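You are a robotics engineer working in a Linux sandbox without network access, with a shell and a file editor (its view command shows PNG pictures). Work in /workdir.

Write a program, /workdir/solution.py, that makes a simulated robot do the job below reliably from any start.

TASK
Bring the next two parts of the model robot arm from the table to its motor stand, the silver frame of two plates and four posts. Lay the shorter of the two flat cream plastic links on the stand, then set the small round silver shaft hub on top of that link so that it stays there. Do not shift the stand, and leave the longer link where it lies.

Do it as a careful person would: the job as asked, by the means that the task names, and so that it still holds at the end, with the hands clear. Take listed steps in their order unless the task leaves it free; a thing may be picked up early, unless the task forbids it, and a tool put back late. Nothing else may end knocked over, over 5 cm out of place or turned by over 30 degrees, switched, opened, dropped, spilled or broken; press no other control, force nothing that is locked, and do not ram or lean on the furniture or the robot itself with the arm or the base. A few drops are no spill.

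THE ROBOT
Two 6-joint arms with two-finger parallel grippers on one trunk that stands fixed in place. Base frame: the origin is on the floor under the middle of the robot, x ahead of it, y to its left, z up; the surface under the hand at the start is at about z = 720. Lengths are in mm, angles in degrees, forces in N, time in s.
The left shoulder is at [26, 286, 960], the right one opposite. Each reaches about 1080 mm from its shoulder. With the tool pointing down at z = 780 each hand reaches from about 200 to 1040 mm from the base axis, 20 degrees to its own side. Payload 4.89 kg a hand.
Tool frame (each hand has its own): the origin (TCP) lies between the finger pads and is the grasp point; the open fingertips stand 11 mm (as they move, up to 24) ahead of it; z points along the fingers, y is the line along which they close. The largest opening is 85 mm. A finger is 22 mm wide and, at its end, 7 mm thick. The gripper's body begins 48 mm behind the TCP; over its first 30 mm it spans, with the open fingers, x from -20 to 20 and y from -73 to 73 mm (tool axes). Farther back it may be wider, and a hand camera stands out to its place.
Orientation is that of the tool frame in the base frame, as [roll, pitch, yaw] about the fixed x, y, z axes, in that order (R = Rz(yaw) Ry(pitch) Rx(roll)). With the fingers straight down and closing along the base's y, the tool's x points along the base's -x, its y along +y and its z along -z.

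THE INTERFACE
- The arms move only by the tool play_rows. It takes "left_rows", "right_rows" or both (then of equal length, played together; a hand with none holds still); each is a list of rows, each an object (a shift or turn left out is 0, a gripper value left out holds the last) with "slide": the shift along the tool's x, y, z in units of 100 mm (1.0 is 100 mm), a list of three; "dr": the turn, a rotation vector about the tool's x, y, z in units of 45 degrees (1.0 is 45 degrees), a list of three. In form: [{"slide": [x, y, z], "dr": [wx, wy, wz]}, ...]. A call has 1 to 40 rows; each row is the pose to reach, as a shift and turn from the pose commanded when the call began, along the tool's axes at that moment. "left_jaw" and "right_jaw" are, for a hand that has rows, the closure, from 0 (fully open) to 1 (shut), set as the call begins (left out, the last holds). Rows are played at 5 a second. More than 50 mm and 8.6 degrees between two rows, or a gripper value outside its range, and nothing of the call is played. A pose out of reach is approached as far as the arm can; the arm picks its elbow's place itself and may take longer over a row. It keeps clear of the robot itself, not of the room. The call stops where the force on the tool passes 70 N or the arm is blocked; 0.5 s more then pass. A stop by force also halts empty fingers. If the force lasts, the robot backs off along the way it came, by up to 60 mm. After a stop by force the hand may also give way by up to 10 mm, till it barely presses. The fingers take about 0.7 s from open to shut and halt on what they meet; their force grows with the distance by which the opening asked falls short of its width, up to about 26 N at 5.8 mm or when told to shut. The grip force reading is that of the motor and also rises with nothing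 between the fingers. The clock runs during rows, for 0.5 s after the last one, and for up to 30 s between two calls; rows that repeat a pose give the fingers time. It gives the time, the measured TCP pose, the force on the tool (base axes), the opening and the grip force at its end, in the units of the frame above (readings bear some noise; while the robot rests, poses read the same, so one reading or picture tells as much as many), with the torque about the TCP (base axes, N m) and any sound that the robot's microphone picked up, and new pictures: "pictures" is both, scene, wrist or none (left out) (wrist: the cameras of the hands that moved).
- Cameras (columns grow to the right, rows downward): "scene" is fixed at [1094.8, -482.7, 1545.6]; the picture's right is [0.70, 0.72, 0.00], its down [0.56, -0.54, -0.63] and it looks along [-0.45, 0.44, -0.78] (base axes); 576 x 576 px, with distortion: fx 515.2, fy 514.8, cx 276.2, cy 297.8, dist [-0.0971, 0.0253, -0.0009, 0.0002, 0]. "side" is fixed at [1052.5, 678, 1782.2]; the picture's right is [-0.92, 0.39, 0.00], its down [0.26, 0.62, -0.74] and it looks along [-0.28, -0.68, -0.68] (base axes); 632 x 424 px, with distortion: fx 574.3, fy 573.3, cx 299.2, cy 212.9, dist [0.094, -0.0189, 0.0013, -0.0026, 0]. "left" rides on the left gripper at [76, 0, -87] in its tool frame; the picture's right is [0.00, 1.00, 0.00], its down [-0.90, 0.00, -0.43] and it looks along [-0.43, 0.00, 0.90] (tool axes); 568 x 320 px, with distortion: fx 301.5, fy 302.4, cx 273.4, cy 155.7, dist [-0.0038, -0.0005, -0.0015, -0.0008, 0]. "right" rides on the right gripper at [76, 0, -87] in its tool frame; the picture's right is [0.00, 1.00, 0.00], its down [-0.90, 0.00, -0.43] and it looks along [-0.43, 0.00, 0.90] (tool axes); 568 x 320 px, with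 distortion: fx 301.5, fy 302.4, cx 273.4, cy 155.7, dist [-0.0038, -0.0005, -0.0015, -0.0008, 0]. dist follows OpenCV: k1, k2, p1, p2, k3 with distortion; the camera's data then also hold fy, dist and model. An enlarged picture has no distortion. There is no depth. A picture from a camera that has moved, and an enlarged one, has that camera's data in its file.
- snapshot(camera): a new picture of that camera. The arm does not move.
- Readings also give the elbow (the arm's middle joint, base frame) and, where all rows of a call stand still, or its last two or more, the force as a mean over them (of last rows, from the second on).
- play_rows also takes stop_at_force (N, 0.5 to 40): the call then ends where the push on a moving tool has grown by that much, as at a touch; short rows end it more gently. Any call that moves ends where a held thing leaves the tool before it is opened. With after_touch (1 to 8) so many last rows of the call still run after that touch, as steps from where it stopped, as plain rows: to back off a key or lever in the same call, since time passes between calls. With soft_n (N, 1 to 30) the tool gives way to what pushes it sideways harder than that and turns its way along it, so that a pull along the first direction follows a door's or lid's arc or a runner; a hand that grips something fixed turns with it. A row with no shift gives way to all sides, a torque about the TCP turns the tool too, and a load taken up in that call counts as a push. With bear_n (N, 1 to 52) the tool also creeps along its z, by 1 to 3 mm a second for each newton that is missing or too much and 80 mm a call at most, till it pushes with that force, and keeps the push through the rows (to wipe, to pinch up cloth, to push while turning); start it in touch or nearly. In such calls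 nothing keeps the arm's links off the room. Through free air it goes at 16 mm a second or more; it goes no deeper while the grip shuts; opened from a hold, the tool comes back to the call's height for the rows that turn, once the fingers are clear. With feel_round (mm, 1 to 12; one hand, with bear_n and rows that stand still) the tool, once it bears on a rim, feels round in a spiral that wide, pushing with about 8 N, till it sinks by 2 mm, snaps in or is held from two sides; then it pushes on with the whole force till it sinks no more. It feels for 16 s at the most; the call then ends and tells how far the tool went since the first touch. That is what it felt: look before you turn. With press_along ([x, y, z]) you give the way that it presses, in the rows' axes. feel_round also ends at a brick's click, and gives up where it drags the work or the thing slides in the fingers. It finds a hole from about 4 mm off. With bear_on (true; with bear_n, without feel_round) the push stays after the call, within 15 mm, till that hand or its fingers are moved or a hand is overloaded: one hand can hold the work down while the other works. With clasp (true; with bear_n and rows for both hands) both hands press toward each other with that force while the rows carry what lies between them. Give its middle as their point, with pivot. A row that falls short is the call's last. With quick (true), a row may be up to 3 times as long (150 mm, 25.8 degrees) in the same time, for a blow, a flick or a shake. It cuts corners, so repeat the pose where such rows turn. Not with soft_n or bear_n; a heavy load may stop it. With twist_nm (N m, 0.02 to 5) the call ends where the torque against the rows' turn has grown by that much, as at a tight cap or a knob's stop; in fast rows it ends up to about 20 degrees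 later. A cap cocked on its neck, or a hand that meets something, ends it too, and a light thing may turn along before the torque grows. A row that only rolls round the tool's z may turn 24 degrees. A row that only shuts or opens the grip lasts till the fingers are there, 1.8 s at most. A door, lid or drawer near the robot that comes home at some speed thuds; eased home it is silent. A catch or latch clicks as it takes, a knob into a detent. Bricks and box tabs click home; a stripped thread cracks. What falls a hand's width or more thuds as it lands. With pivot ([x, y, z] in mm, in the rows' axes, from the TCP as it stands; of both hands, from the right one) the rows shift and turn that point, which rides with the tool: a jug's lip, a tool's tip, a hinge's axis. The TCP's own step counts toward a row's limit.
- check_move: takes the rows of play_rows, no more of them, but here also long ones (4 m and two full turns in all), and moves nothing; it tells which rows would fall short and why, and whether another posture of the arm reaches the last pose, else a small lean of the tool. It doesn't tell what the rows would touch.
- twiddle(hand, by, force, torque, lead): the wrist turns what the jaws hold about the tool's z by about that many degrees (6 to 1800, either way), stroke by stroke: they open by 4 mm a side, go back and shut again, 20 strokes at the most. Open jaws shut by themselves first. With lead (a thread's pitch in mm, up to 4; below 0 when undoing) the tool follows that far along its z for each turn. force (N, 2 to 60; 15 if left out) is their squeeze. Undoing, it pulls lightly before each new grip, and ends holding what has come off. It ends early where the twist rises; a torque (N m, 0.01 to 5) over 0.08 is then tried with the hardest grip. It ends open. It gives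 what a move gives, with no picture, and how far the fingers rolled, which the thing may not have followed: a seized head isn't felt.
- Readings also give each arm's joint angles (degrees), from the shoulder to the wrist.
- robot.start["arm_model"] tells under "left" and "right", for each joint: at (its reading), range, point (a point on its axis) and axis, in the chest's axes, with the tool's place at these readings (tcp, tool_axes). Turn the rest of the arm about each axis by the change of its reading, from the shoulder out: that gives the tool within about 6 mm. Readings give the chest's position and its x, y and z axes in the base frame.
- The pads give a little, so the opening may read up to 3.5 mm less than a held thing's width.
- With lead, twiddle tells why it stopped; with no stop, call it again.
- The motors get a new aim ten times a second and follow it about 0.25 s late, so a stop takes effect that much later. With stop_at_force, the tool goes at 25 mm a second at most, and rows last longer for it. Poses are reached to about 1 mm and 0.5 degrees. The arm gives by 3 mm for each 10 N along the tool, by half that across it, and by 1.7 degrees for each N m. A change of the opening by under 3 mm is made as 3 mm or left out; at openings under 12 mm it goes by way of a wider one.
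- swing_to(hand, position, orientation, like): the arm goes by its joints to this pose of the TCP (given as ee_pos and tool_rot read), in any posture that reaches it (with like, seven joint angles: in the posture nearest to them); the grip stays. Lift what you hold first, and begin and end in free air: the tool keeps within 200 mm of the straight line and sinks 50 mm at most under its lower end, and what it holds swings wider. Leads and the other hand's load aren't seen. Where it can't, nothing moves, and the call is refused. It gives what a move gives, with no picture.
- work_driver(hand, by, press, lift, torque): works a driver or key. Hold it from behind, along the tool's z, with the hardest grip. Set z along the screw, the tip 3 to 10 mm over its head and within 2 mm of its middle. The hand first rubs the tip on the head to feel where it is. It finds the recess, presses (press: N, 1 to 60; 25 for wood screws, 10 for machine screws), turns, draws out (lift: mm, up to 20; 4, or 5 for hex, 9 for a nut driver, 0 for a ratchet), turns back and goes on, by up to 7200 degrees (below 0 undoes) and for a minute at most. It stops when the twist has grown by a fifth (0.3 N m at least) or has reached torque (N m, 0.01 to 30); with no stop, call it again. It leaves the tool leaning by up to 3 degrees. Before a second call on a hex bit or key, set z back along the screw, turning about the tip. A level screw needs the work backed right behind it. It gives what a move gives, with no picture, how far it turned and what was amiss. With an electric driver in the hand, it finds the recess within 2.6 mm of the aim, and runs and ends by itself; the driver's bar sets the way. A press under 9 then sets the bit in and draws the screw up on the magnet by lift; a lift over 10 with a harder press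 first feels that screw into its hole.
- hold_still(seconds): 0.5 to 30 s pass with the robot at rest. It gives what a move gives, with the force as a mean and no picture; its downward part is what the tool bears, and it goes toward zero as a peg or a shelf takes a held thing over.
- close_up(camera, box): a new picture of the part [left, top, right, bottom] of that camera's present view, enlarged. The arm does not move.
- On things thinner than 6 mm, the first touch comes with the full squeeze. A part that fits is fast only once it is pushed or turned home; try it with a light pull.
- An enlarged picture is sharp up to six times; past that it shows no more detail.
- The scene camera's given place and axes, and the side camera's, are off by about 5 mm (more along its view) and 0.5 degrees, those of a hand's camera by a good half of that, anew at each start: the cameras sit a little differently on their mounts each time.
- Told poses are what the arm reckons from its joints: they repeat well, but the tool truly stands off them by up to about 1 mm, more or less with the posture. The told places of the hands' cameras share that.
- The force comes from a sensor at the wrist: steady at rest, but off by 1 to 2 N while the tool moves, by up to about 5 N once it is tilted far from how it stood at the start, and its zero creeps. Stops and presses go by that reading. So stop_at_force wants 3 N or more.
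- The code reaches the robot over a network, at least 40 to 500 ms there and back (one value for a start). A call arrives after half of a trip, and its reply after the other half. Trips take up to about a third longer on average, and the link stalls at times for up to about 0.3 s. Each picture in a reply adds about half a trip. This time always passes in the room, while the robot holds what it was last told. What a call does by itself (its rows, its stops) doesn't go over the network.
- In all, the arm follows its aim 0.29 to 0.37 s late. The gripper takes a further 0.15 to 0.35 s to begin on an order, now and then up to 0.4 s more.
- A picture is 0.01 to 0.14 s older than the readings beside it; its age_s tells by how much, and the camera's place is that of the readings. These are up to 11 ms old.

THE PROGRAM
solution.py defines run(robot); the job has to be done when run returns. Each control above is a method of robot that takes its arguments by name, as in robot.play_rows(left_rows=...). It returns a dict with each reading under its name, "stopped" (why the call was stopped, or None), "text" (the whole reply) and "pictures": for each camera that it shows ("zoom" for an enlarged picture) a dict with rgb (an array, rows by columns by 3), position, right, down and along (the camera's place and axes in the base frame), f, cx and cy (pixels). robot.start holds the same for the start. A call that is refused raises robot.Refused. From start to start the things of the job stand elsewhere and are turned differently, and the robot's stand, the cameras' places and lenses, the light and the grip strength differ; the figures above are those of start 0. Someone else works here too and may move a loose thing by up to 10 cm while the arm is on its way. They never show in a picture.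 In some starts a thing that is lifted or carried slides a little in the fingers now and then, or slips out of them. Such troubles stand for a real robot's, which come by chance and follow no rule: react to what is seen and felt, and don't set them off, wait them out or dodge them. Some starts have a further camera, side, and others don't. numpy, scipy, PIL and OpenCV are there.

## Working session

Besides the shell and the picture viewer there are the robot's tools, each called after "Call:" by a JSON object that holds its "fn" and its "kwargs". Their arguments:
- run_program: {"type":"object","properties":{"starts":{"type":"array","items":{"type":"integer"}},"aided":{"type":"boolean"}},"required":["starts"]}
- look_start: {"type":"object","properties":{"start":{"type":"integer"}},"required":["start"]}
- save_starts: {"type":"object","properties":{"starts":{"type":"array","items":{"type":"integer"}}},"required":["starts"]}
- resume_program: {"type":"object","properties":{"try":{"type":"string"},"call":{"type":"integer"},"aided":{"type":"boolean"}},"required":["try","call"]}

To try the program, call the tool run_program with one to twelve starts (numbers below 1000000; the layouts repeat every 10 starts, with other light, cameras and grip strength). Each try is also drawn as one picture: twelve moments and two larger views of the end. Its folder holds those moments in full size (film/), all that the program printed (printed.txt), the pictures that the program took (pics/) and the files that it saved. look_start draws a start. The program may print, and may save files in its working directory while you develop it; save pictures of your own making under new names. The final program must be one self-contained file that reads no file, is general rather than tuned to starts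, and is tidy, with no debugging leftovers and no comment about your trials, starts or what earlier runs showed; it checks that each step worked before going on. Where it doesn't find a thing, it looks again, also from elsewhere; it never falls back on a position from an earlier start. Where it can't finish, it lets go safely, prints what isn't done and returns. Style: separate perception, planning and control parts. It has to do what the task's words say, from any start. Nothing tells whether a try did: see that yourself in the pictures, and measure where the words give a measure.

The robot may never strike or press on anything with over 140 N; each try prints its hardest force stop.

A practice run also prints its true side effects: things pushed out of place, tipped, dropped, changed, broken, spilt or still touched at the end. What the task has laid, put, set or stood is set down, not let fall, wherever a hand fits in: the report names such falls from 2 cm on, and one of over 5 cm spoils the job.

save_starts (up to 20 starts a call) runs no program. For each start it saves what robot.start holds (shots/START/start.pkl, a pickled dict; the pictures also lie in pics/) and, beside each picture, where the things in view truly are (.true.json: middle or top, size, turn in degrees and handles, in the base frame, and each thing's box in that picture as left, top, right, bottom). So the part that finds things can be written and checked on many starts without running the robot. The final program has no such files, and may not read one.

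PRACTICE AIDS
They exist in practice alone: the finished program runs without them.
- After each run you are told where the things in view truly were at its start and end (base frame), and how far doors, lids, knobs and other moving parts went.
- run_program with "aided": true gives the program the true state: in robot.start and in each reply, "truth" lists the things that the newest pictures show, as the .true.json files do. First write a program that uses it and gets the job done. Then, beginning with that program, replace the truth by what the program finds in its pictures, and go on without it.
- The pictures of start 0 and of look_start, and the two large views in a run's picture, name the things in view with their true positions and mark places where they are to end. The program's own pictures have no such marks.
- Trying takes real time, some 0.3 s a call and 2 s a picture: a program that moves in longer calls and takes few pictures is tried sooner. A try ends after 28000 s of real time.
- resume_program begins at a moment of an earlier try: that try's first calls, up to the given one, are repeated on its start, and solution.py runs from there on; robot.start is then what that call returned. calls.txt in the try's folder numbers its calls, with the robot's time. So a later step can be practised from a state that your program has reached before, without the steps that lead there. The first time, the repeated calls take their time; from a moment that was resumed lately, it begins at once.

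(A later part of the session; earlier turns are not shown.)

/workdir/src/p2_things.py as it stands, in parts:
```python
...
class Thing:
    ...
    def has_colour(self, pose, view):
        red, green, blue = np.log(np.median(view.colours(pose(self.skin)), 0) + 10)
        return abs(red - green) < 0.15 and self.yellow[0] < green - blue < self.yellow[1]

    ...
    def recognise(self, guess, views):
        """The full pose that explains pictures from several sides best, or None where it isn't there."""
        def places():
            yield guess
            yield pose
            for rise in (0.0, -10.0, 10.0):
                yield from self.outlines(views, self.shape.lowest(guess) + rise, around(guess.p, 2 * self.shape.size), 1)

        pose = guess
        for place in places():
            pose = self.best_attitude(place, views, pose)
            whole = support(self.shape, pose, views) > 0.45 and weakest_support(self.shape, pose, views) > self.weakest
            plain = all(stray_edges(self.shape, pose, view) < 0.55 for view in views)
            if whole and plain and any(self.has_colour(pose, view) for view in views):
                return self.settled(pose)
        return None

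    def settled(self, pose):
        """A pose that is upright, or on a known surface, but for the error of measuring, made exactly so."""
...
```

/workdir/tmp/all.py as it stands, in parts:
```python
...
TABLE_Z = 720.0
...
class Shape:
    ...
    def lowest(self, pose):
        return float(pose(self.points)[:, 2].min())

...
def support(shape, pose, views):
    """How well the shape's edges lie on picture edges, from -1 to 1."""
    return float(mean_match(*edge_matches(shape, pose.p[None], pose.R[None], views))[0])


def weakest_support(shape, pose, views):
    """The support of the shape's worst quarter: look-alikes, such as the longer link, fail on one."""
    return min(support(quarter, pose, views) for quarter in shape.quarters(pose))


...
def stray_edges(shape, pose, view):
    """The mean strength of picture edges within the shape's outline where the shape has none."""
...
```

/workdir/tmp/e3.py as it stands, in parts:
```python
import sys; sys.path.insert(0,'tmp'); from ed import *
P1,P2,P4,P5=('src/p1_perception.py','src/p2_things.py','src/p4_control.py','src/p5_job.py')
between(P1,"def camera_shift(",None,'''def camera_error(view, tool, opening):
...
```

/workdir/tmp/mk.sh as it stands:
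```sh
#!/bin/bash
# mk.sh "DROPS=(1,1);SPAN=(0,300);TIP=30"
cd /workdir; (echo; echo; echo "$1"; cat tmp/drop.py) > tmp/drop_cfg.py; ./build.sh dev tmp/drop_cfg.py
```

View /workdir/tmp/a.png

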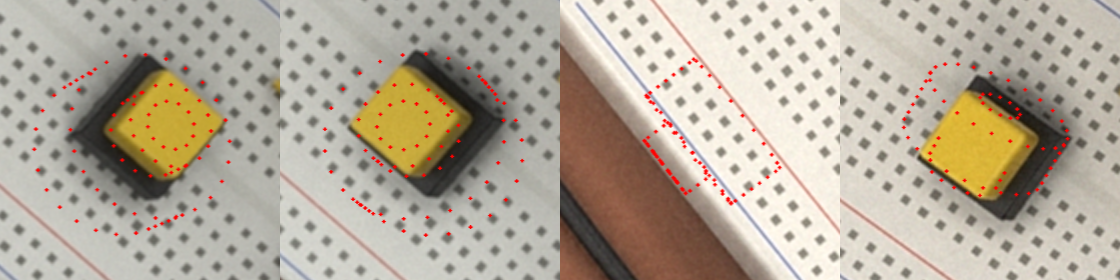

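```bash
cd /workdir && cat > tmp/e7.py <<'EOF'
import sys; sys.path.insert(0,'tmp'); from ed import *
P2='src/p2_things.py'
sub(P2,'''            whole = support(self.shape, pose, views) > 0.45 and weakest_support(self.shape, pose, views) > self.weakest
            plain = all(stray_edges(self.shape, pose, view) < 0.55 for view in views)
            if whole and plain and any(self.has_colour(pose, view) for view in views):
                return self.settled(pose)
        return None
''','''            if self.is_at(pose, views):
                return self.settled(pose)
        return None

    def is_at(self, pose, views):
        """Whether the pictures show all of its edges at this pose, no others within them, and its colour."""
        return (self.shape.lowest(pose) > TABLE_Z - 8
                and support(self.shape, pose, views) > 0.45
                and weakest_support(self.shape, pose, views) > self.weakest
                and all(stray_edges(self.shape, pose, view) < 0.5 for view in views)
                and any(self.has_colour(pose, view) for view in views))
''')
EOF
python3 tmp/e7.py; tmp/mk.sh "DROPS=(2,2);SPAN=(0,150);TIP=10"
```

```text
1504 solution.py
```

Call:
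{"fn": "run_program", "kwargs": {"starts": [60,61,63,65], "aided": true}}

```text
start 60: the program ran to its end; ended at 293 s after 139 calls; force stops 0; side effects: link short tipped; link short was dropped, not set down; picture: runs/019_start60/film.png
truly, at the start (base frame, mm): short link middle [653.0, -132.0, 728.0], turned -164.0 degrees; motor stand middle [997.0, -146.0, 799.0], turned -98.0 degrees; shaft hub middle [622.0, 30.0, 726.0], turned 55.0 degrees; long link middle [600.0, -421.0, 728.0], turned -90.0 degrees; printed wheel middle [772.0, -252.0, 760.0], turned to 0.0 degrees (shut 0.0, open 360.0); power supply plug middle [775.0, 98.0, 757.0], turned -90.0 degrees; left outlet box switch middle [776.0, 162.0, 750.0], turned to 10.0 degrees (shut -10.0, open 10.0); test probe middle [754.0, -360.0, 726.0], turned -90.0 degrees; power supply cord middle [749.0, 53.0, 735.0]; motor test rig middle [772.0, -180.0, 751.0], turned -90.0 degrees; speed knob middle [759.0, -118.0, 752.0], turned to 0.0 degrees (shut 0.0, open 270.0); direction switch middle [789.0, -125.0, 756.0], turned to -0.0 degrees (shut -25.0, open 25.0); USB plug middle [848.0, -198.0, 752.0], turned -96.0 degrees
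truly, at the end (base frame, mm): short link middle [876.0, -215.0, 732.0], turned 92.0 degrees; motor stand middle [997.0, -146.0, 799.0], turned -98.0 degrees; shaft hub middle [622.0, 30.0, 726.0], turned 55.0 degrees; printed wheel middle [772.0, -252.0, 760.0], turned to 0.0 degrees (shut 0.0, open 360.0); speed knob middle [759.0, -118.0, 752.0], turned to 0.0 degrees (shut 0.0, open 270.0); motor test rig middle [772.0, -180.0, 751.0], turned -90.0 degrees; long link middle [600.0, -421.0, 728.0], turned -90.0 degrees; direction switch middle [789.0, -125.0, 756.0], turned to -0.0 degrees (shut -25.0, open 25.0); test probe middle [755.0, -360.0, 726.0], turned -90.0 degrees; USB plug middle [846.0, -199.0, 752.0], turned -96.0 degrees; wire connector middle [980.0, -230.0, 881.0], turned -102.0 degrees; black meter lead middle [840.0, -160.0, 732.0]
truly, parts that move: printed wheel turns from 0 (shut) to 360 (open) degrees: 0 at the start, 0 to 0 on the way, 0 at the end; left outlet box switch turns from -10 (shut) to 10 (open) degrees: 10 at the start, 10 to 10 on the way, 10 at the end; speed knob turns from 0 (shut) to 270 (open) degrees: 0 at the start, 0 to 0 on the way, 0 at the end; direction switch turns from -25 (shut) to 25 (open) degrees: -0 at the start, -0 to -0 on the way, -0 at the end; meter dial turns from 0 (shut) to 270 (open) degrees: 0 at the start, 0 to 0 on the way, 0 at the end; space bar slides from 0 (shut) to 2 (open) mm: -0 at the start, -0 to -0 on the way, -0 at the end; test button slides from 0 (shut) to 2 (open) mm: -0 at the start, -0 to -0 on the way, -0 at the end; voltage trimmer turns from 0 (shut) to 240 (open) degrees: 120 at the start, 120 to 120 on the way, 120 at the end
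dropped short link -> [([876.0, -214.0, 732.0], 91.0, 176)]
Trying again: drop.
Trying again: something is in the way of the fingers at the short link.
Trying again: something is in the way of the fingers at the short link.
Trying again: something is in the way of the fingers at the short link.
Trying again: something is in the way of the fingers at the short link.
Trying again: something is in the way of the fingers at the short link.
Trying again: something is in the way of the fingers at the short link.
Trying again: something is in the way of the fingers at the short link.
Trying again: something is in the way of the fingers at the short link.
Not done, neither part is in place: the short link couldn't be picked up the right way.

start 61: the program ran to its end; ended at 185 s after 113 calls; force stops 0; side effects: link short tipped; link short was dropped, not set down; picture: runs/019_start61/film.png
truly, at the start (base frame, mm): short link middle [552.0, 68.0, 728.0], turned -61.0 degrees; motor stand middle [997.0, -46.0, 799.0], turned -98.0 degrees; shaft hub middle [515.0, -59.0, 726.0], turned 30.0 degrees; left outlet box switch middle [776.0, 262.0, 750.0], turned to 10.0 degrees (shut -10.0, open 10.0); power supply plug middle [775.0, 198.0, 757.0], turned -90.0 degrees; long link middle [600.0, -321.0, 728.0], turned -90.0 degrees; printed wheel middle [772.0, -152.0, 760.0], turned to 0.0 degrees (shut 0.0, open 360.0)
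truly, at the end (base frame, mm): short link middle [878.0, -8.0, 749.0], turned -87.0 degrees; motor stand middle [997.0, -46.0, 799.0], turned -98.0 degrees; shaft hub middle [515.0, -59.0, 726.0], turned 30.0 degrees; long link middle [600.0, -321.0, 728.0], turned -90.0 degrees; printed wheel middle [772.0, -152.0, 760.0], turned to 0.0 degrees (shut 0.0, open 360.0); test probe middle [754.0, -260.0, 726.0], turned -90.0 degrees; motor test rig middle [772.0, -80.0, 751.0], turned -90.0 degrees; speed knob middle [759.0, -18.0, 752.0], turned to 0.0 degrees (shut 0.0, open 270.0)
truly, parts that move: left outlet box switch turns from -10 (shut) to 10 (open) degrees: 10 at the start, 10 to 10 on the way, 10 at the end; printed wheel turns from 0 (shut) to 360 (open) degrees: 0 at the start, 0 to 0 on the way, 0 at the end; space bar slides from 0 (shut) to 2 (open) mm: -0 at the start, -0 to -0 on the way, -0 at the end; meter dial turns from 0 (shut) to 270 (open) degrees: 0 at the start, 0 to 0 on the way, 0 at the end; enter key slides from 0 (shut) to 2 (open) mm: -0 at the start, -0 to -0 on the way, -0 at the end; speed knob turns from 0 (shut) to 270 (open) degrees: 0 at the start, 0 to 0 on the way, 0 at the end; direction switch turns from -25 (shut) to 25 (open) degrees: -0 at the start, -0 to -0 on the way, -0 at the end; test button slides from 0 (shut) to 2 (open) mm: -0 at the start, -0 to -0 on the way, -0 at the end
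dropped short link -> [([878.0, -8.0, 749.0], -87.0, 90)]
Trying again: drop.
Not done, neither part is in place: the short link wasn't found.

start 63: the program ran to its end; ended at 860 s after 431 calls; force stops 0; side effects: hub was dropped, not set down; link short was dropped, not set down; picture: runs/019_start63/film.png
truly, at the start (base frame, mm): short link middle [457.0, -64.0, 728.0], turned 107.0 degrees; motor stand middle [947.0, -146.0, 799.0], turned -98.0 degrees; shaft hub middle [459.0, 134.0, 726.0], turned 92.0 degrees; printed wheel middle [722.0, -252.0, 760.0], turned to 0.0 degrees (shut 0.0, open 360.0); test probe middle [704.0, -360.0, 726.0], turned -90.0 degrees; motor test rig middle [722.0, -180.0, 751.0], turned -90.0 degrees; long link middle [550.0, -421.0, 728.0], turned -90.0 degrees; speed knob middle [709.0, -118.0, 752.0], turned to 0.0 degrees (shut 0.0, open 270.0); direction switch middle [739.0, -125.0, 756.0], turned to -0.0 degrees (shut -25.0, open 25.0); USB plug middle [798.0, -198.0, 752.0], turned -96.0 degrees; wire connector middle [930.0, -230.0, 881.0], turned -102.0 degrees; USB cable middle [812.0, -329.0, 735.0]; left outlet box switch middle [726.0, 162.0, 750.0], turned to 10.0 degrees (shut -10.0, open 10.0); black meter lead middle [790.0, -160.0, 732.0]; power supply plug middle [725.0, 98.0, 757.0], turned -90.0 degrees; link wire middle [818.0, -139.0, 731.0], turned -96.0 degrees
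truly, at the end (base frame, mm): short link middle [948.0, -141.0, 887.0], turned 75.0 degrees; motor stand middle [947.0, -146.0, 799.0], turned -98.0 degrees; shaft hub middle [1189.0, -127.0, 730.0], turned -173.0 degrees; printed wheel middle [722.0, -252.0, 760.0], turned to -0.0 degrees (shut 0.0, open 360.0); speed knob middle [709.0, -118.0, 752.0], turned to 0.0 degrees (shut 0.0, open 270.0); motor test rig middle [722.0, -180.0, 751.0], turned -90.0 degrees; direction switch middle [739.0, -125.0, 756.0], turned to 0.0 degrees (shut -25.0, open 25.0); wire connector middle [930.0, -230.0, 881.0], turned -102.0 degrees; USB plug middle [794.0, -199.0, 752.0], turned -96.0 degrees; test probe middle [704.0, -360.0, 726.0], turned -90.0 degrees; long link middle [550.0, -421.0, 728.0], turned -90.0 degrees; black meter lead middle [790.0, -160.0, 732.0]; USB cable middle [812.0, -329.0, 735.0]; link wire middle [815.0, -140.0, 731.0], turned -96.0 degrees; link wire middle [819.0, -145.0, 731.0], turned -96.0 degrees; link wire middle [824.0, -150.0, 731.0], turned -96.0 degrees
truly, parts that move: printed wheel turns from 0 (shut) to 360 (open) degrees: 0 at the start, 0 to 0 on the way, -0 at the end; speed knob turns from 0 (shut) to 270 (open) degrees: 0 at the start, 0 to 0 on the way, 0 at the end; direction switch turns from -25 (shut) to 25 (open) degrees: -0 at the start, -0 to -0 on the way, 0 at the end; left outlet box switch turns from -10 (shut) to 10 (open) degrees: 10 at the start, 10 to 10 on the way, 10 at the end; meter dial turns from 0 (shut) to 270 (open) degrees: 0 at the start, 0 to 0 on the way, 0 at the end; space bar slides from 0 (shut) to 2 (open) mm: -0 at the start, -0 to -0 on the way, -0 at the end; test button slides from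 0 (shut) to 2 (open) mm: -0 at the start, -0 to -0 on the way, -0 at the end; voltage trimmer turns from 0 (shut) to 240 (open) degrees: 120 at the start, 120 to 120 on the way, 120 at the end
dropped short link -> [([816.0, -134.0, 743.0], 63.0, 6)]
Trying again: drop.
Trying again: something is in the way of the fingers at the short link.
Trying again: the part slipped out of the fingers.
Trying again: the part slipped out of the fingers.
Trying again: the part slipped out of the fingers.
dropped shaft hub -> [([814.0, -33.0, 728.0], -174.0, 10)]
Trying again: drop.
dropped shaft hub -> [([1186.0, -127.0, 730.0], -173.0, 90)]
Trying again: drop.
Not done, the shaft hub isn't on the link: the shaft hub wasn't found.

start 65: the program ran to its end; ended at 119 s after 79 calls; force stops 0; side effects: link short was dropped, not set down; picture: runs/019_start65/film.png
truly, at the start (base frame, mm): short link middle [601.0, -144.0, 728.0], turned -127.0 degrees; motor stand middle [1047.0, -146.0, 799.0], turned -98.0 degrees; shaft hub middle [707.0, -13.0, 726.0], turned -149.0 degrees; power supply plug middle [825.0, 98.0, 757.0], turned -90.0 degrees; power supply cord middle [799.0, 53.0, 735.0]; long link middle [650.0, -421.0, 728.0], turned -90.0 degrees; left outlet box switch middle [826.0, 162.0, 750.0], turned to 10.0 degrees (shut -10.0, open 10.0); printed wheel middle [822.0, -252.0, 760.0], turned to 0.0 degrees (shut 0.0, open 360.0); test probe middle [804.0, -360.0, 726.0], turned -90.0 degrees
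truly, at the end (base frame, mm): short link middle [1000.0, -199.0, 740.0], turned -18.0 degrees; motor stand middle [1047.0, -146.0, 799.0], turned -98.0 degrees; shaft hub middle [707.0, -13.0, 726.0], turned -149.0 degrees; printed wheel middle [822.0, -252.0, 760.0], turned to 0.0 degrees (shut 0.0, open 360.0); long link middle [650.0, -421.0, 728.0], turned -90.0 degrees; speed knob middle [809.0, -118.0, 752.0], turned to 0.0 degrees (shut 0.0, open 270.0); motor test rig middle [822.0, -180.0, 751.0], turned -90.0 degrees; direction switch middle [839.0, -125.0, 756.0], turned to -0.0 degrees (shut -25.0, open 25.0); test probe middle [804.0, -360.0, 726.0], turned -90.0 degrees
truly, parts that move: left outlet box switch turns from -10 (shut) to 10 (open) degrees: 10 at the start, 10 to 10 on the way, 10 at the end; printed wheel turns from 0 (shut) to 360 (open) degrees: 0 at the start, 0 to 0 on the way, 0 at the end; meter dial turns from 0 (shut) to 270 (open) degrees: 0 at the start, 0 to 0 on the way, 0 at the end; speed knob turns from 0 (shut) to 270 (open) degrees: 0 at the start, 0 to 0 on the way, 0 at the end; direction switch turns from -25 (shut) to 25 (open) degrees: -0 at the start, -0 to -0 on the way, -0 at the end; test button slides from 0 (shut) to 2 (open) mm: -0 at the start, -0 to -0 on the way, -0 at the end; voltage trimmer turns from 0 (shut) to 240 (open) degrees: 120 at the start, 120 to 120 on the way, 120 at the end
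dropped short link -> [([1000.0, -199.0, 740.0], -18.0, 12)]
Trying again: drop.
Not done, neither part is in place: row 1 steps farther than a row can; nothing moved.
```

```bash
cd /workdir && ls && wc -l src/*.py && cat build.sh
```

```text
build.sh
pics
runs
shots
solution.py
src
src_v1
src_v2
start0
tmp
  118 src/p0_head.py
  380 src/p1_perception.py
  156 src/p2_things.py
  341 src/p3_planning.py
  111 src/p4_control.py
  304 src/p5_job.py
 1410 total
#!/bin/bash
# build.sh [final|dev [extra file]]
cd /workdir
if [ "$1" = final ]; then cat src/p*.py > solution.py; else cat src/p*.py $2 tmp/dev_tail.py > solution.py; fi
python3 -c "import ast;ast.parse(open('solution.py').read())" && wc -l solution.py
```

```bash
cd /workdir && cat src/p0_head.py src/p4_control.py
```

```text
"""Lay the short link on the motor stand, then set the shaft hub on the link's boss.

Perception fits edge models of the parts to the hand camera's pictures, planning turns their poses into
tool poses that the arm reaches, control moves the arm, and the job checks and repeats the steps.
Lengths are in mm and angles in degrees, in the robot's base frame.
"""
from copy import copy
from dataclasses import dataclass, replace
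from functools import cache
from itertools import product

import cv2
import numpy as np
from scipy.spatial.transform import Rotation

X, Y, UP = np.eye(3)
TABLE_Z = 720.0

# The link's frame lies on its flat face, with x from the boss to the small end and z through the boss.
LINK_THICKNESS, LINK_HEIGHT = 9.0, 17.0
BOSS_X, BOSS_RADIUS, BIG_RADIUS = -33.0, 16.0, 22.0
END_X, END_RADIUS = 42.0, 13.0
LINK_BALANCE_X = -9.0
# The hub's frame lies on its flange's free face, with z through the collar.
FLANGE_RADIUS, FLANGE_HEIGHT, COLLAR_RADIUS, HUB_HEIGHT, BORE_RADIUS = 9.7, 8.0, 4.8, 12.0, 2.8
# The stand's frame lies in the middle of its top plate, with x along it.
PLATE_HALF, SCREW_AT, PLATE_Z = np.array([101.5, 38.5]), np.array([88.0, 27.0]), TABLE_Z + 159.0

FULL_OPENING = 85.0
CAMERA_AT, CAMERA_LOOKS = np.array([76.0, 0.0, -87.0]), np.array([-0.43, 0.0, 0.903])


class Mishap(Exception):
    """A step went wrong in a way that a new look and another go may mend."""


class Stuck(Exception):
    """The job can't be finished."""


# ---------------------------------------------------------------- geometry

def heading(azimuth):
    """Level unit vector(s) at this azimuth."""
    a = np.radians(azimuth)
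    return np.stack([np.cos(a), np.sin(a), np.zeros_like(a)], -1)


def azimuth_of(vector):
    return float(np.degrees(np.arctan2(vector[1], vector[0])))


def wrap(angle, period=360.0):
    return (angle + period / 2) % period - period / 2


def unit(vector):
    return vector / (np.linalg.norm(vector, axis=-1, keepdims=True) + 1e-9)


def turned(yaw=0.0, pitch=0.0, roll=0.0):
    return Rotation.from_euler("xyz", [roll, pitch, yaw], degrees=True).as_matrix()


def level_distance(a, b):
    return float(np.linalg.norm(np.asarray(a)[:2] - np.asarray(b)[:2]))


def at_height(point, z):
    return np.array([point[0], point[1], z], float)


@dataclass
class Pose:
    """Origin p and axes R of a frame."""
    p: np.ndarray
    R: np.ndarray

    def __call__(self, points):
        return np.asarray(points, float) @ self.R.T + self.p

    def __matmul__(self, other):
        return Pose(self(other.p), self.R @ other.R)

    def inverse(self):
        return Pose(-self.R.T @ self.p, self.R.T)

    def shifted(self, shift):
        return Pose(self.p + shift, self.R)

    @property
    def yaw(self):
        return azimuth_of(self.R[:, 0])

    @property
    def tilt(self):
        """Angle between the frame's z and the vertical."""
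        return float(np.degrees(np.arccos(np.clip(self.R[2, 2], -1, 1))))

    @property
    def upright(self):
        return self.tilt < 0.1


def finger_reach(opening):
    """How far the fingertips stand ahead of the TCP; they swing on a link of 57 mm."""
    return np.sqrt(57.15 ** 2 - (opening / 2 - 5.4) ** 2) - 32.5


def finger_boxes(opening):
    """Corners of boxes round the pads, fingers and knuckles, in the tool frame."""
    gap, tip = opening / 2, finger_reach(opening)
    spans = [(11, gap, gap + 7.5, tip - 38, tip), (14, gap + 6, gap + 17, tip - 45, tip - 7),
             (19, gap + 2, gap + 26, tip - 60, tip - 36), (19, gap + 20, 70, -62, tip - 50)]
    return [np.array([[x, side * y, z] for x in (-half, half) for y in (y0, y1) for z in (z0, z1)])
            for half, y0, y1, z0, z1 in spans for side in (-1, 1)]


# ---------------------------------------------------------------- control

LEFT_PARKING = np.array([400.0, 520.0, 1150.0])
TOUCH_FORCE = 4.0


def tool_pose(reading, hand):
    roll, pitch, yaw = reading[hand + "_tool_rot"]
    return Pose(np.array(reading[hand + "_ee_pos"], float), turned(yaw, pitch, roll))


def row(step):
    return {"slide": (step.p / 100).tolist(), "dr": (Rotation.from_matrix(step.R).as_rotvec(degrees=True) / 45).tolist()}


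def park_left_arm(robot):
    tool = tool_pose(robot.start, "left")
    way = np.linspace(tool.p, LEFT_PARKING, int(np.linalg.norm(LEFT_PARKING - tool.p) / 40) + 2)[1:]
    robot.play_rows(left_rows=[row(tool.inverse() @ Pose(point, tool.R)) for point in way])


class Hand:
    """The right hand with its camera. It raises Mishap where it is blocked or loses its load."""

    def __init__(self, robot):
        self.robot, self.reading = robot, robot.start
        self.load_width = None
        self.camera_errors = []

    @property
    def tool(self):
        return tool_pose(self.reading, "right")

    @property
    def stance(self):
        joints = self.reading["right_joint angles"]
        return Stance.of(self.tool, 180 + joints[0] - joints[-1])

    @property
    def opening(self):
        return self.reading["right_opening"]

    def play(self, poses, **options):
        """Plays one call and tells whether it was stopped."""
        rows = [row(self.tool.inverse() @ pose) for pose in poses]
        self.reading = self.robot.play_rows(right_rows=rows, **options)
        stopped = bool(self.reading["stopped"])
        if stopped and self.load_width is not None and "left the tool" in self.reading["stopped"]:
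            self.reading = self.robot.play_rows(right_rows=[{}] * 3)
        if self.load_width is not None and self.opening < 0.4 * self.load_width:
            self.load_width = None
            raise Mishap("the part slipped out of the fingers")
        return stopped

    def follow(self, path, **options):
        poses = [stance.pose for stance in path]
        return any(self.play(poses[k:k + 40], **options) for k in range(0, len(poses), 40))

    def move(self, *waypoints, opening=None, pace=40.0):
        path = [self.stance]
        for waypoint in waypoints:
            steps = path[-1].steps_to(waypoint, pace)
            if len(steps) > 1 or np.linalg.norm(waypoint.p - path[-1].p) > 2 or waypoint is waypoints[-1]:
                path += steps
        jaw = {} if opening is None else {"right_jaw": 1 - opening / FULL_OPENING}
        if self.follow(path[1:], **jaw) or np.linalg.norm(self.tool.p - waypoints[-1].p) > 12:
            raise Mishap("the arm didn't get to where it should")

    def rise(self, height):
        self.move(self.stance.shifted(height * UP), pace=15.0)

    def feel(self, goal, slow_for=8.0):
        """Goes toward the goal, the last stretch slowly, and tells whether a touch ended that."""
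        start = self.stance
        way = goal.p - start.p
        near = goal.shifted(-unit(way) * min(slow_for, np.linalg.norm(way)))
        return self.follow(start.steps_to(near, 5.0) + near.steps_to(goal, 2.0), stop_at_force=TOUCH_FORCE)

    def grip(self):
        self.play([self.tool] * 2, right_jaw=1.0)
        self.load_width = self.opening

    def release(self, opening):
        self.load_width = None
        self.play([self.tool] * 2, right_jaw=1 - min(opening / FULL_OPENING, 1.0))

    def view(self, picture):
        error = np.median(self.camera_errors, axis=0) if self.camera_errors else np.zeros(6)
        mend = self.tool @ Pose(error[:3], Rotation.from_rotvec(error[3:]).as_matrix()) @ self.tool.inverse()
        axes = {name: mend.R @ picture[name] for name in ("right", "down", "along")}
        return View({**picture, **axes, "position": mend(picture["position"])}, self.tool, self.opening)

    def look(self):
        picture = self.robot.snapshot(camera="right")["pictures"]["right"]
        if self.opening > FULL_OPENING - 2 and len(self.camera_errors) < 9:
            error = camera_error(View(picture), self.tool, self.opening)
            self.camera_errors += [] if error is None else [error]
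        return self.view(picture)

    def look_closely(self, point, radius):
        """An enlarged picture of what lies within a radius of a point."""
        lens = self.robot.start["pictures"]["right"]
        x, y, z = self.tool.inverse()(point) - CAMERA_AT
        depth = CAMERA_LOOKS @ [x, y, z]
        middle = np.array([y, np.cross(CAMERA_LOOKS, Y) @ [x, y, z]]) * lens["f"] / depth + [lens["cx"], lens["cy"]]
        size, half = np.array(lens["rgb"].shape[1::-1]), min(radius * lens["f"] / depth, 150)
        middle = np.clip(middle, half, size - half)
        box = np.r_[middle - half, middle + half].round().astype(int).tolist()
        return self.view(self.robot.close_up(camera="right", box=box)["pictures"]["zoom"])
```

```bash
cd /workdir && cat src/p5_job.py
```

```text
# ---------------------------------------------------------------- the job

# Places to look at, each with the azimuth to look along: overlapping rounds, and further views from elsewhere.
TABLE_VIEWS = [([(580, 750)[k % 2], -440 + 80 * k, TABLE_Z], 90) for k in range(9)]
STAND_VIEWS = [([980, y, PLATE_Z - 40], 45) for y in (30, -100, -230)]
MORE_VIEWS = [(560, 100, 180), (560, -250, 180), (600, -500, 135), (800, -400, 60), (800, -100, 60), (800, 200, 60)]
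ROUNDS = 8


class Job:
    def __init__(self, robot):
        self.robot, self.hand, self.plan = robot, Hand(robot), Planner(Arm(robot.start))
        self.guesses = {LINK: [], HUB: []}   # where each part was last seen or left
        self.first_places = {}               # where each part was found at first
        self.laid_link = None                # the link's pose once it lies well on the stand
        self.load = None                     # the part in the hand, with its pose in the tool frame
        self.failed = []                     # grasps that went wrong, each with its place
        self.missed_at = None                # where a part didn't show in the last look before a grasp
        self.first_views = []                # the bench before anything was moved

    def do(self):
        park_left_arm(self.robot)
        table_views = self.look_at(TABLE_VIEWS)
        self.first_views = table_views + self.look_at(STAND_VIEWS)
        self.plan.clutter = Clutter(table_views)
        for thing in self.guesses:
            self.guesses[thing] = thing.sightings(table_views, TABLE_Z)[:2]
        for _ in range(ROUNDS):
            try:
                thing = self.next_part()
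                if thing is None:
                    return
                self.bring(thing)
            except Mishap as mishap:
                self.recover(mishap)
        if self.next_part() is not None:
            raise Stuck("too many tries went wrong")

    # Looking

    def go(self, stance, opening=FULL_OPENING):
        self.hand.move(*self.plan.route(self.hand.stance, stance), opening=opening)

    def look_at(self, places, distance=400.0):
        """Pictures of those places that the camera can be brought to."""
        views = []
        for target, azimuth in places:
            stance = self.plan.viewpoint(np.asarray(target, float), distance, azimuth)
            if stance is not None:
                self.go(stance)
                views.append(self.hand.look())
        return views

    def search(self, thing, floor):
        """Guesses from further views, each place seen from two sides."""
        for x, y, azimuth in MORE_VIEWS:
            views = self.look_at([([x, y + step, floor], azimuth) for step in (-50, 50)], 330.0)
            yield from thing.sightings(views, floor)[:2] if views else []

    def look_over_stand(self):
        """Finds the stand and gives a picture of its whole top."""
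        def guesses():
            if self.plan.stand is None:
                yield from STAND.sightings(self.first_views, PLATE_Z)[:2]
            else:
                yield self.plan.stand
            yield from STAND.sightings(self.look_at(STAND_VIEWS), PLATE_Z)[:2]
            yield from self.search(STAND, PLATE_Z)

        for guess in guesses():
            delivery = self.plan.delivery(guess.p, guess.yaw)
            views = self.look_at([(guess.p, delivery.azimuth)], 250.0) if delivery else []
            stand = STAND.track(guess, views) if views else None
            if stand is not None and weakest_support(STAND.shape, stand, views) > STAND.weakest:
                self.plan.stand = stand
                return views[0]
        raise Stuck("the stand wasn't found")

    def examine(self, thing, guess):
        """Looks at a part from two sides and gives its pose, or None where it isn't there."""
        middle, views = guess(thing.shape.middle), []
        for aside in (95.0, -95.0):
            stance = self.plan.viewpoint(middle, 225.0, min(self.hand.stance.azimuth, 120), aside)
            if stance is None:
                return None
            self.go(stance)
            views.append(self.hand.look_closely(middle, thing.shape.size + 28))
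        return thing.recognise(guess, views)

    def find(self, thing):
        def guesses():
            yield from self.guesses[thing]
            table_views = self.look_at(TABLE_VIEWS)
            yield from thing.landings(self.first_views, table_views + self.look_at(STAND_VIEWS))
            yield from thing.sightings(table_views, TABLE_Z)[:2]
            yield from self.search(thing, TABLE_Z)

        for guess in guesses():
            pose = self.examine(thing, guess)
            if pose is not None:
                self.guesses[thing] = [pose]
                return pose
        raise Stuck(f"the {thing.name} wasn't found")

    def next_part(self):
        """Inspects the stand and tells which part isn't in place yet, if any."""
        view = self.look_over_stand()
        if self.laid_link is not None:
            self.laid_link = LINK.track(self.laid_link, [view])
        if self.laid_link is None:
            link = self.part_on_stand(LINK, view, [PLATE_Z])
            if link is None or not lies_well(link, self.plan.stand):
                return LINK
            self.laid_link = link
            for earlier in self.first_views:
                earlier.hide(link(1.1 * LINK.shape.points))
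        if HUB not in self.first_places:
            return HUB
        hub = self.part_on_stand(HUB, view, PLATE_Z + np.array([LINK_HEIGHT, LINK_THICKNESS, 0.0]))
        return None if hub is not None and sits_well(hub, self.laid_link) else HUB

    def part_on_stand(self, thing, view, floors):
        for floor in floors:
            for guess in thing.sightings([view], floor, around(self.plan.stand.p, 150.0))[:2]:
                if (np.abs(self.plan.stand.inverse()(guess.p)[:2]) < PLATE_HALF + 10).all():
                    pose = self.examine(thing, guess)
                    if pose is not None:
                        self.guesses[thing] = [pose]
                        return pose
        return None

    # Handling

    def seat(self, thing):
        """Where on the stand a part belongs."""
        return self.plan.stand.p if thing is LINK else self.laid_link([BOSS_X, 0, LINK_HEIGHT])

    def bring(self, thing):
        delivery = needed(self.plan.delivery(self.seat(thing), (self.plan.stand if thing is LINK else self.laid_link).yaw))
        for _ in range(ROUNDS):
            try:
                pose = self.find(thing)
                if thing not in self.first_places:
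                    self.first_places[thing] = pose.p
                    self.plan.clutter.erase(pose(thing.shape.points))
                grasp = needed(self.plan.grasp(thing, pose, delivery, self.failed))
                self.pick(thing, pose, grasp)
                if grasp.purpose == DELIVER:
                    break
                if grasp.purpose == TURN_OVER:
                    self.turn_over()
                else:
                    self.put_aside()
            except Mishap as mishap:
                self.recover(mishap)
        else:
            raise Stuck(f"the {thing.name} couldn't be picked up the right way")
        self.deliver(delivery.azimuth)

    def pick(self, thing, pose, grasp):
        hand = self.hand
        self.go(grasp.stance(pose).shifted((55 if pose.p[2] > PLATE_Z - 20 else 75) * UP), grasp.opening)
        blocked = hand.feel(grasp.stance(pose).shifted((grasp.sink + 22) * UP), slow_for=0.0)
        if not blocked and grasp.purpose == DELIVER:
            pose = self.last_look(thing, pose)
        aim = grasp.stance(pose)
        closing_drop = (finger_reach(grasp.hold.width) - finger_reach(grasp.opening)) * np.cos(np.radians(aim.lean))
        if not blocked and hand.feel(aim.shifted(-(closing_drop + 3) * UP)):
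            aim = replace(aim, p=at_height(aim.p, hand.tool.p[2] + closing_drop + 0.2))
            blocked = aim.p[2] > grasp.stance(pose).p[2] + max(grasp.sink - 2, 5)
        if blocked:
            self.failed.append((grasp, pose(grasp.hold.centre)))
            raise Mishap(f"something is in the way of the fingers at the {thing.name}")
        hand.move(aim)
        hand.grip()
        if abs(hand.opening - grasp.hold.width) > (9 if grasp.purpose == PUT_ASIDE else 5):
            hand.release(grasp.opening)
            self.failed.append((grasp, pose(grasp.hold.centre)))
            raise Mishap(f"the fingers didn't close on the {thing.name}")
        self.load = thing, hand.tool.inverse() @ pose
        hand.rise(25.0)
        if not self.check_load(hand.look()):
            raise Mishap(f"the {thing.name} doesn't sit well in the fingers")

    def last_look(self, thing, pose):
        """The part's pose as it shows from just above. Where it doesn't show twice over, the given pose stands."""
        now = thing.track(pose, [self.hand.look()])
        if now is not None and (thing is HUB or abs(wrap(now.yaw - pose.yaw)) < 6):
            return now
        if self.missed_at is not None and level_distance(self.missed_at, pose.p) < 4:
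            return pose
        self.missed_at = pose.p
        raise Mishap(f"the {thing.name} is no longer where it was")

    def check_load(self, view):
        """Measures how the part sits in the fingers and tells whether it still shows there."""
        thing, held = self.load
        rock = 3.0 if thing is LINK else 0.0
        pose = fit(thing.shape, self.hand.tool @ held, [view], 2.5, turn=rock, rise=rock / 2, rock=rock)
        shows = support(thing.shape, pose, [view]) > 0.25
        if shows:
            self.load = thing, self.hand.tool.inverse() @ pose
            view.hide(pose(thing.shape.points))
        return shows

    def over(self, angles, seat):
        """The stance that brings the load's footing onto a seat."""
        thing, held = self.load
        stance = angles.bringing(held(FOOTING[thing]), seat)
        return stance.shifted((seat[2] - lowest_of_load(thing, held, stance)) * UP)

    def deliver(self, azimuth):
        hand, thing = self.hand, self.load[0]
        angles = Stance(azimuth, hand.stance.lean)
        base = self.plan.stand if thing is LINK else self.laid_link
        lookout = self.over(angles, at_height(base.p - 33 * heading(azimuth), self.seat(thing)[2] + 18))
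        hand.move(*self.plan.carry_route(hand.stance, lookout))
        view = hand.look()
        self.check_load(view)
        base = (STAND if thing is LINK else LINK).track(base, [view])
        if base is None:
            raise Mishap(f"the place for the {thing.name} is no longer where it was")
        if thing is LINK:
            self.plan.stand = base
        else:
            self.laid_link = base
        self.set_down(self.over(angles, self.seat(thing)))

    def set_down(self, stance):
        """Lowers the load till it touches, and lets go."""
        hand, (thing, held) = self.hand, self.load
        sag = max(stance.pose(stance.corner(hand.opening))[2] - lowest_of_load(thing, held, stance), 0.0)
        hand.move(stance.shifted(10 * UP), pace=20.0)
        if not hand.feel(stance.shifted(-(10 + sag) * UP), slow_for=20.0 + sag):
            raise Mishap(f"nothing bears the {thing.name}")
        self.guesses[thing] = [hand.tool @ held]
        self.load = None
        hand.release(hand.opening + 16)
        hand.rise(35.0)

    def spare_place(self):
        return self.plan.clutter.clearest_spot([self.plan.stand.p, *self.first_places.values()])

    def put_aside(self):
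        hand, (thing, held) = self.hand, self.load
        spot = self.spare_place()
        above, down = needed(self.plan.putting_aside(thing, held, spot, hand.stance.azimuth))
        hand.move(*self.plan.carry_route(hand.stance, replace(above, lean=hand.stance.lean).shifted(20 * UP)), above)
        self.set_down(down)

    def turn_over(self):
        """Swings the link past upright, stands its tip on the table and lays it back on its flat face."""
        hand, held = self.hand, self.load[1]
        pivot, spot = held(BIG_END.centre), self.spare_place()
        level, hanging, _ = needed(self.plan.turning_over(pivot, spot, hand.stance.azimuth))
        hand.move(*self.plan.carry_route(hand.stance, level), hanging)
        hand.feel(hanging.shifted((TABLE_Z - 4 - lowest_of_load(LINK, held, hanging)) * UP), slow_for=14.0)
        hand.follow(laying_back(hand.stance, pivot), stop_at_force=18.0)
        yaw = hand.stance.azimuth + 180
        self.guesses[LINK] = [Pose(at_height(hand.tool(pivot) - BOSS_X * heading(yaw), TABLE_Z), turned(yaw))]
        self.load = None
        hand.release(hand.opening + 16)
        hand.rise(35.0)

    def recover(self, mishap):
        """Brings the hand into free air, empty."""
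        print(f"Trying again: {mishap}.")
        for _ in range(3):
            if self.load is not None and self.hand.load_width is None:
                self.guesses[self.load[0]], self.load = [], None
            try:
                if self.load is not None:
                    self.put_aside()
                else:
                    self.hand.move(self.plan.arm.within_reach(self.hand.stance.shifted(30 * UP)), pace=15.0)
                return
            except Mishap as further:
                print(f"Trying again: {further}.")
        raise Stuck("the hand couldn't be freed")

    def withdraw(self):
        if self.load is not None:
            self.recover("the part has to be put down")
        self.go(Stance(self.hand.stance.azimuth, 25.0, p=np.array([600.0, -250.0, 1100.0])))


def needed(plan):
    if plan is None:
        raise Mishap("the arm doesn't reach there")
    return plan


def run(robot):
    job = Job(robot)
    try:
        job.do()
        print("Done: the short link lies on the stand and the shaft hub stands on it.")
    except (Stuck, Mishap, robot.Refused) as reason:
        left = "the shaft hub isn't on the link" if job.laid_link is not None else "neither part is in place"
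        print(f"Not done, {left}: {reason}.")
    try:
        job.withdraw()
    except (Stuck, Mishap, robot.Refused) as reason:
        print(f"The hand couldn't be withdrawn: {reason}.")
```

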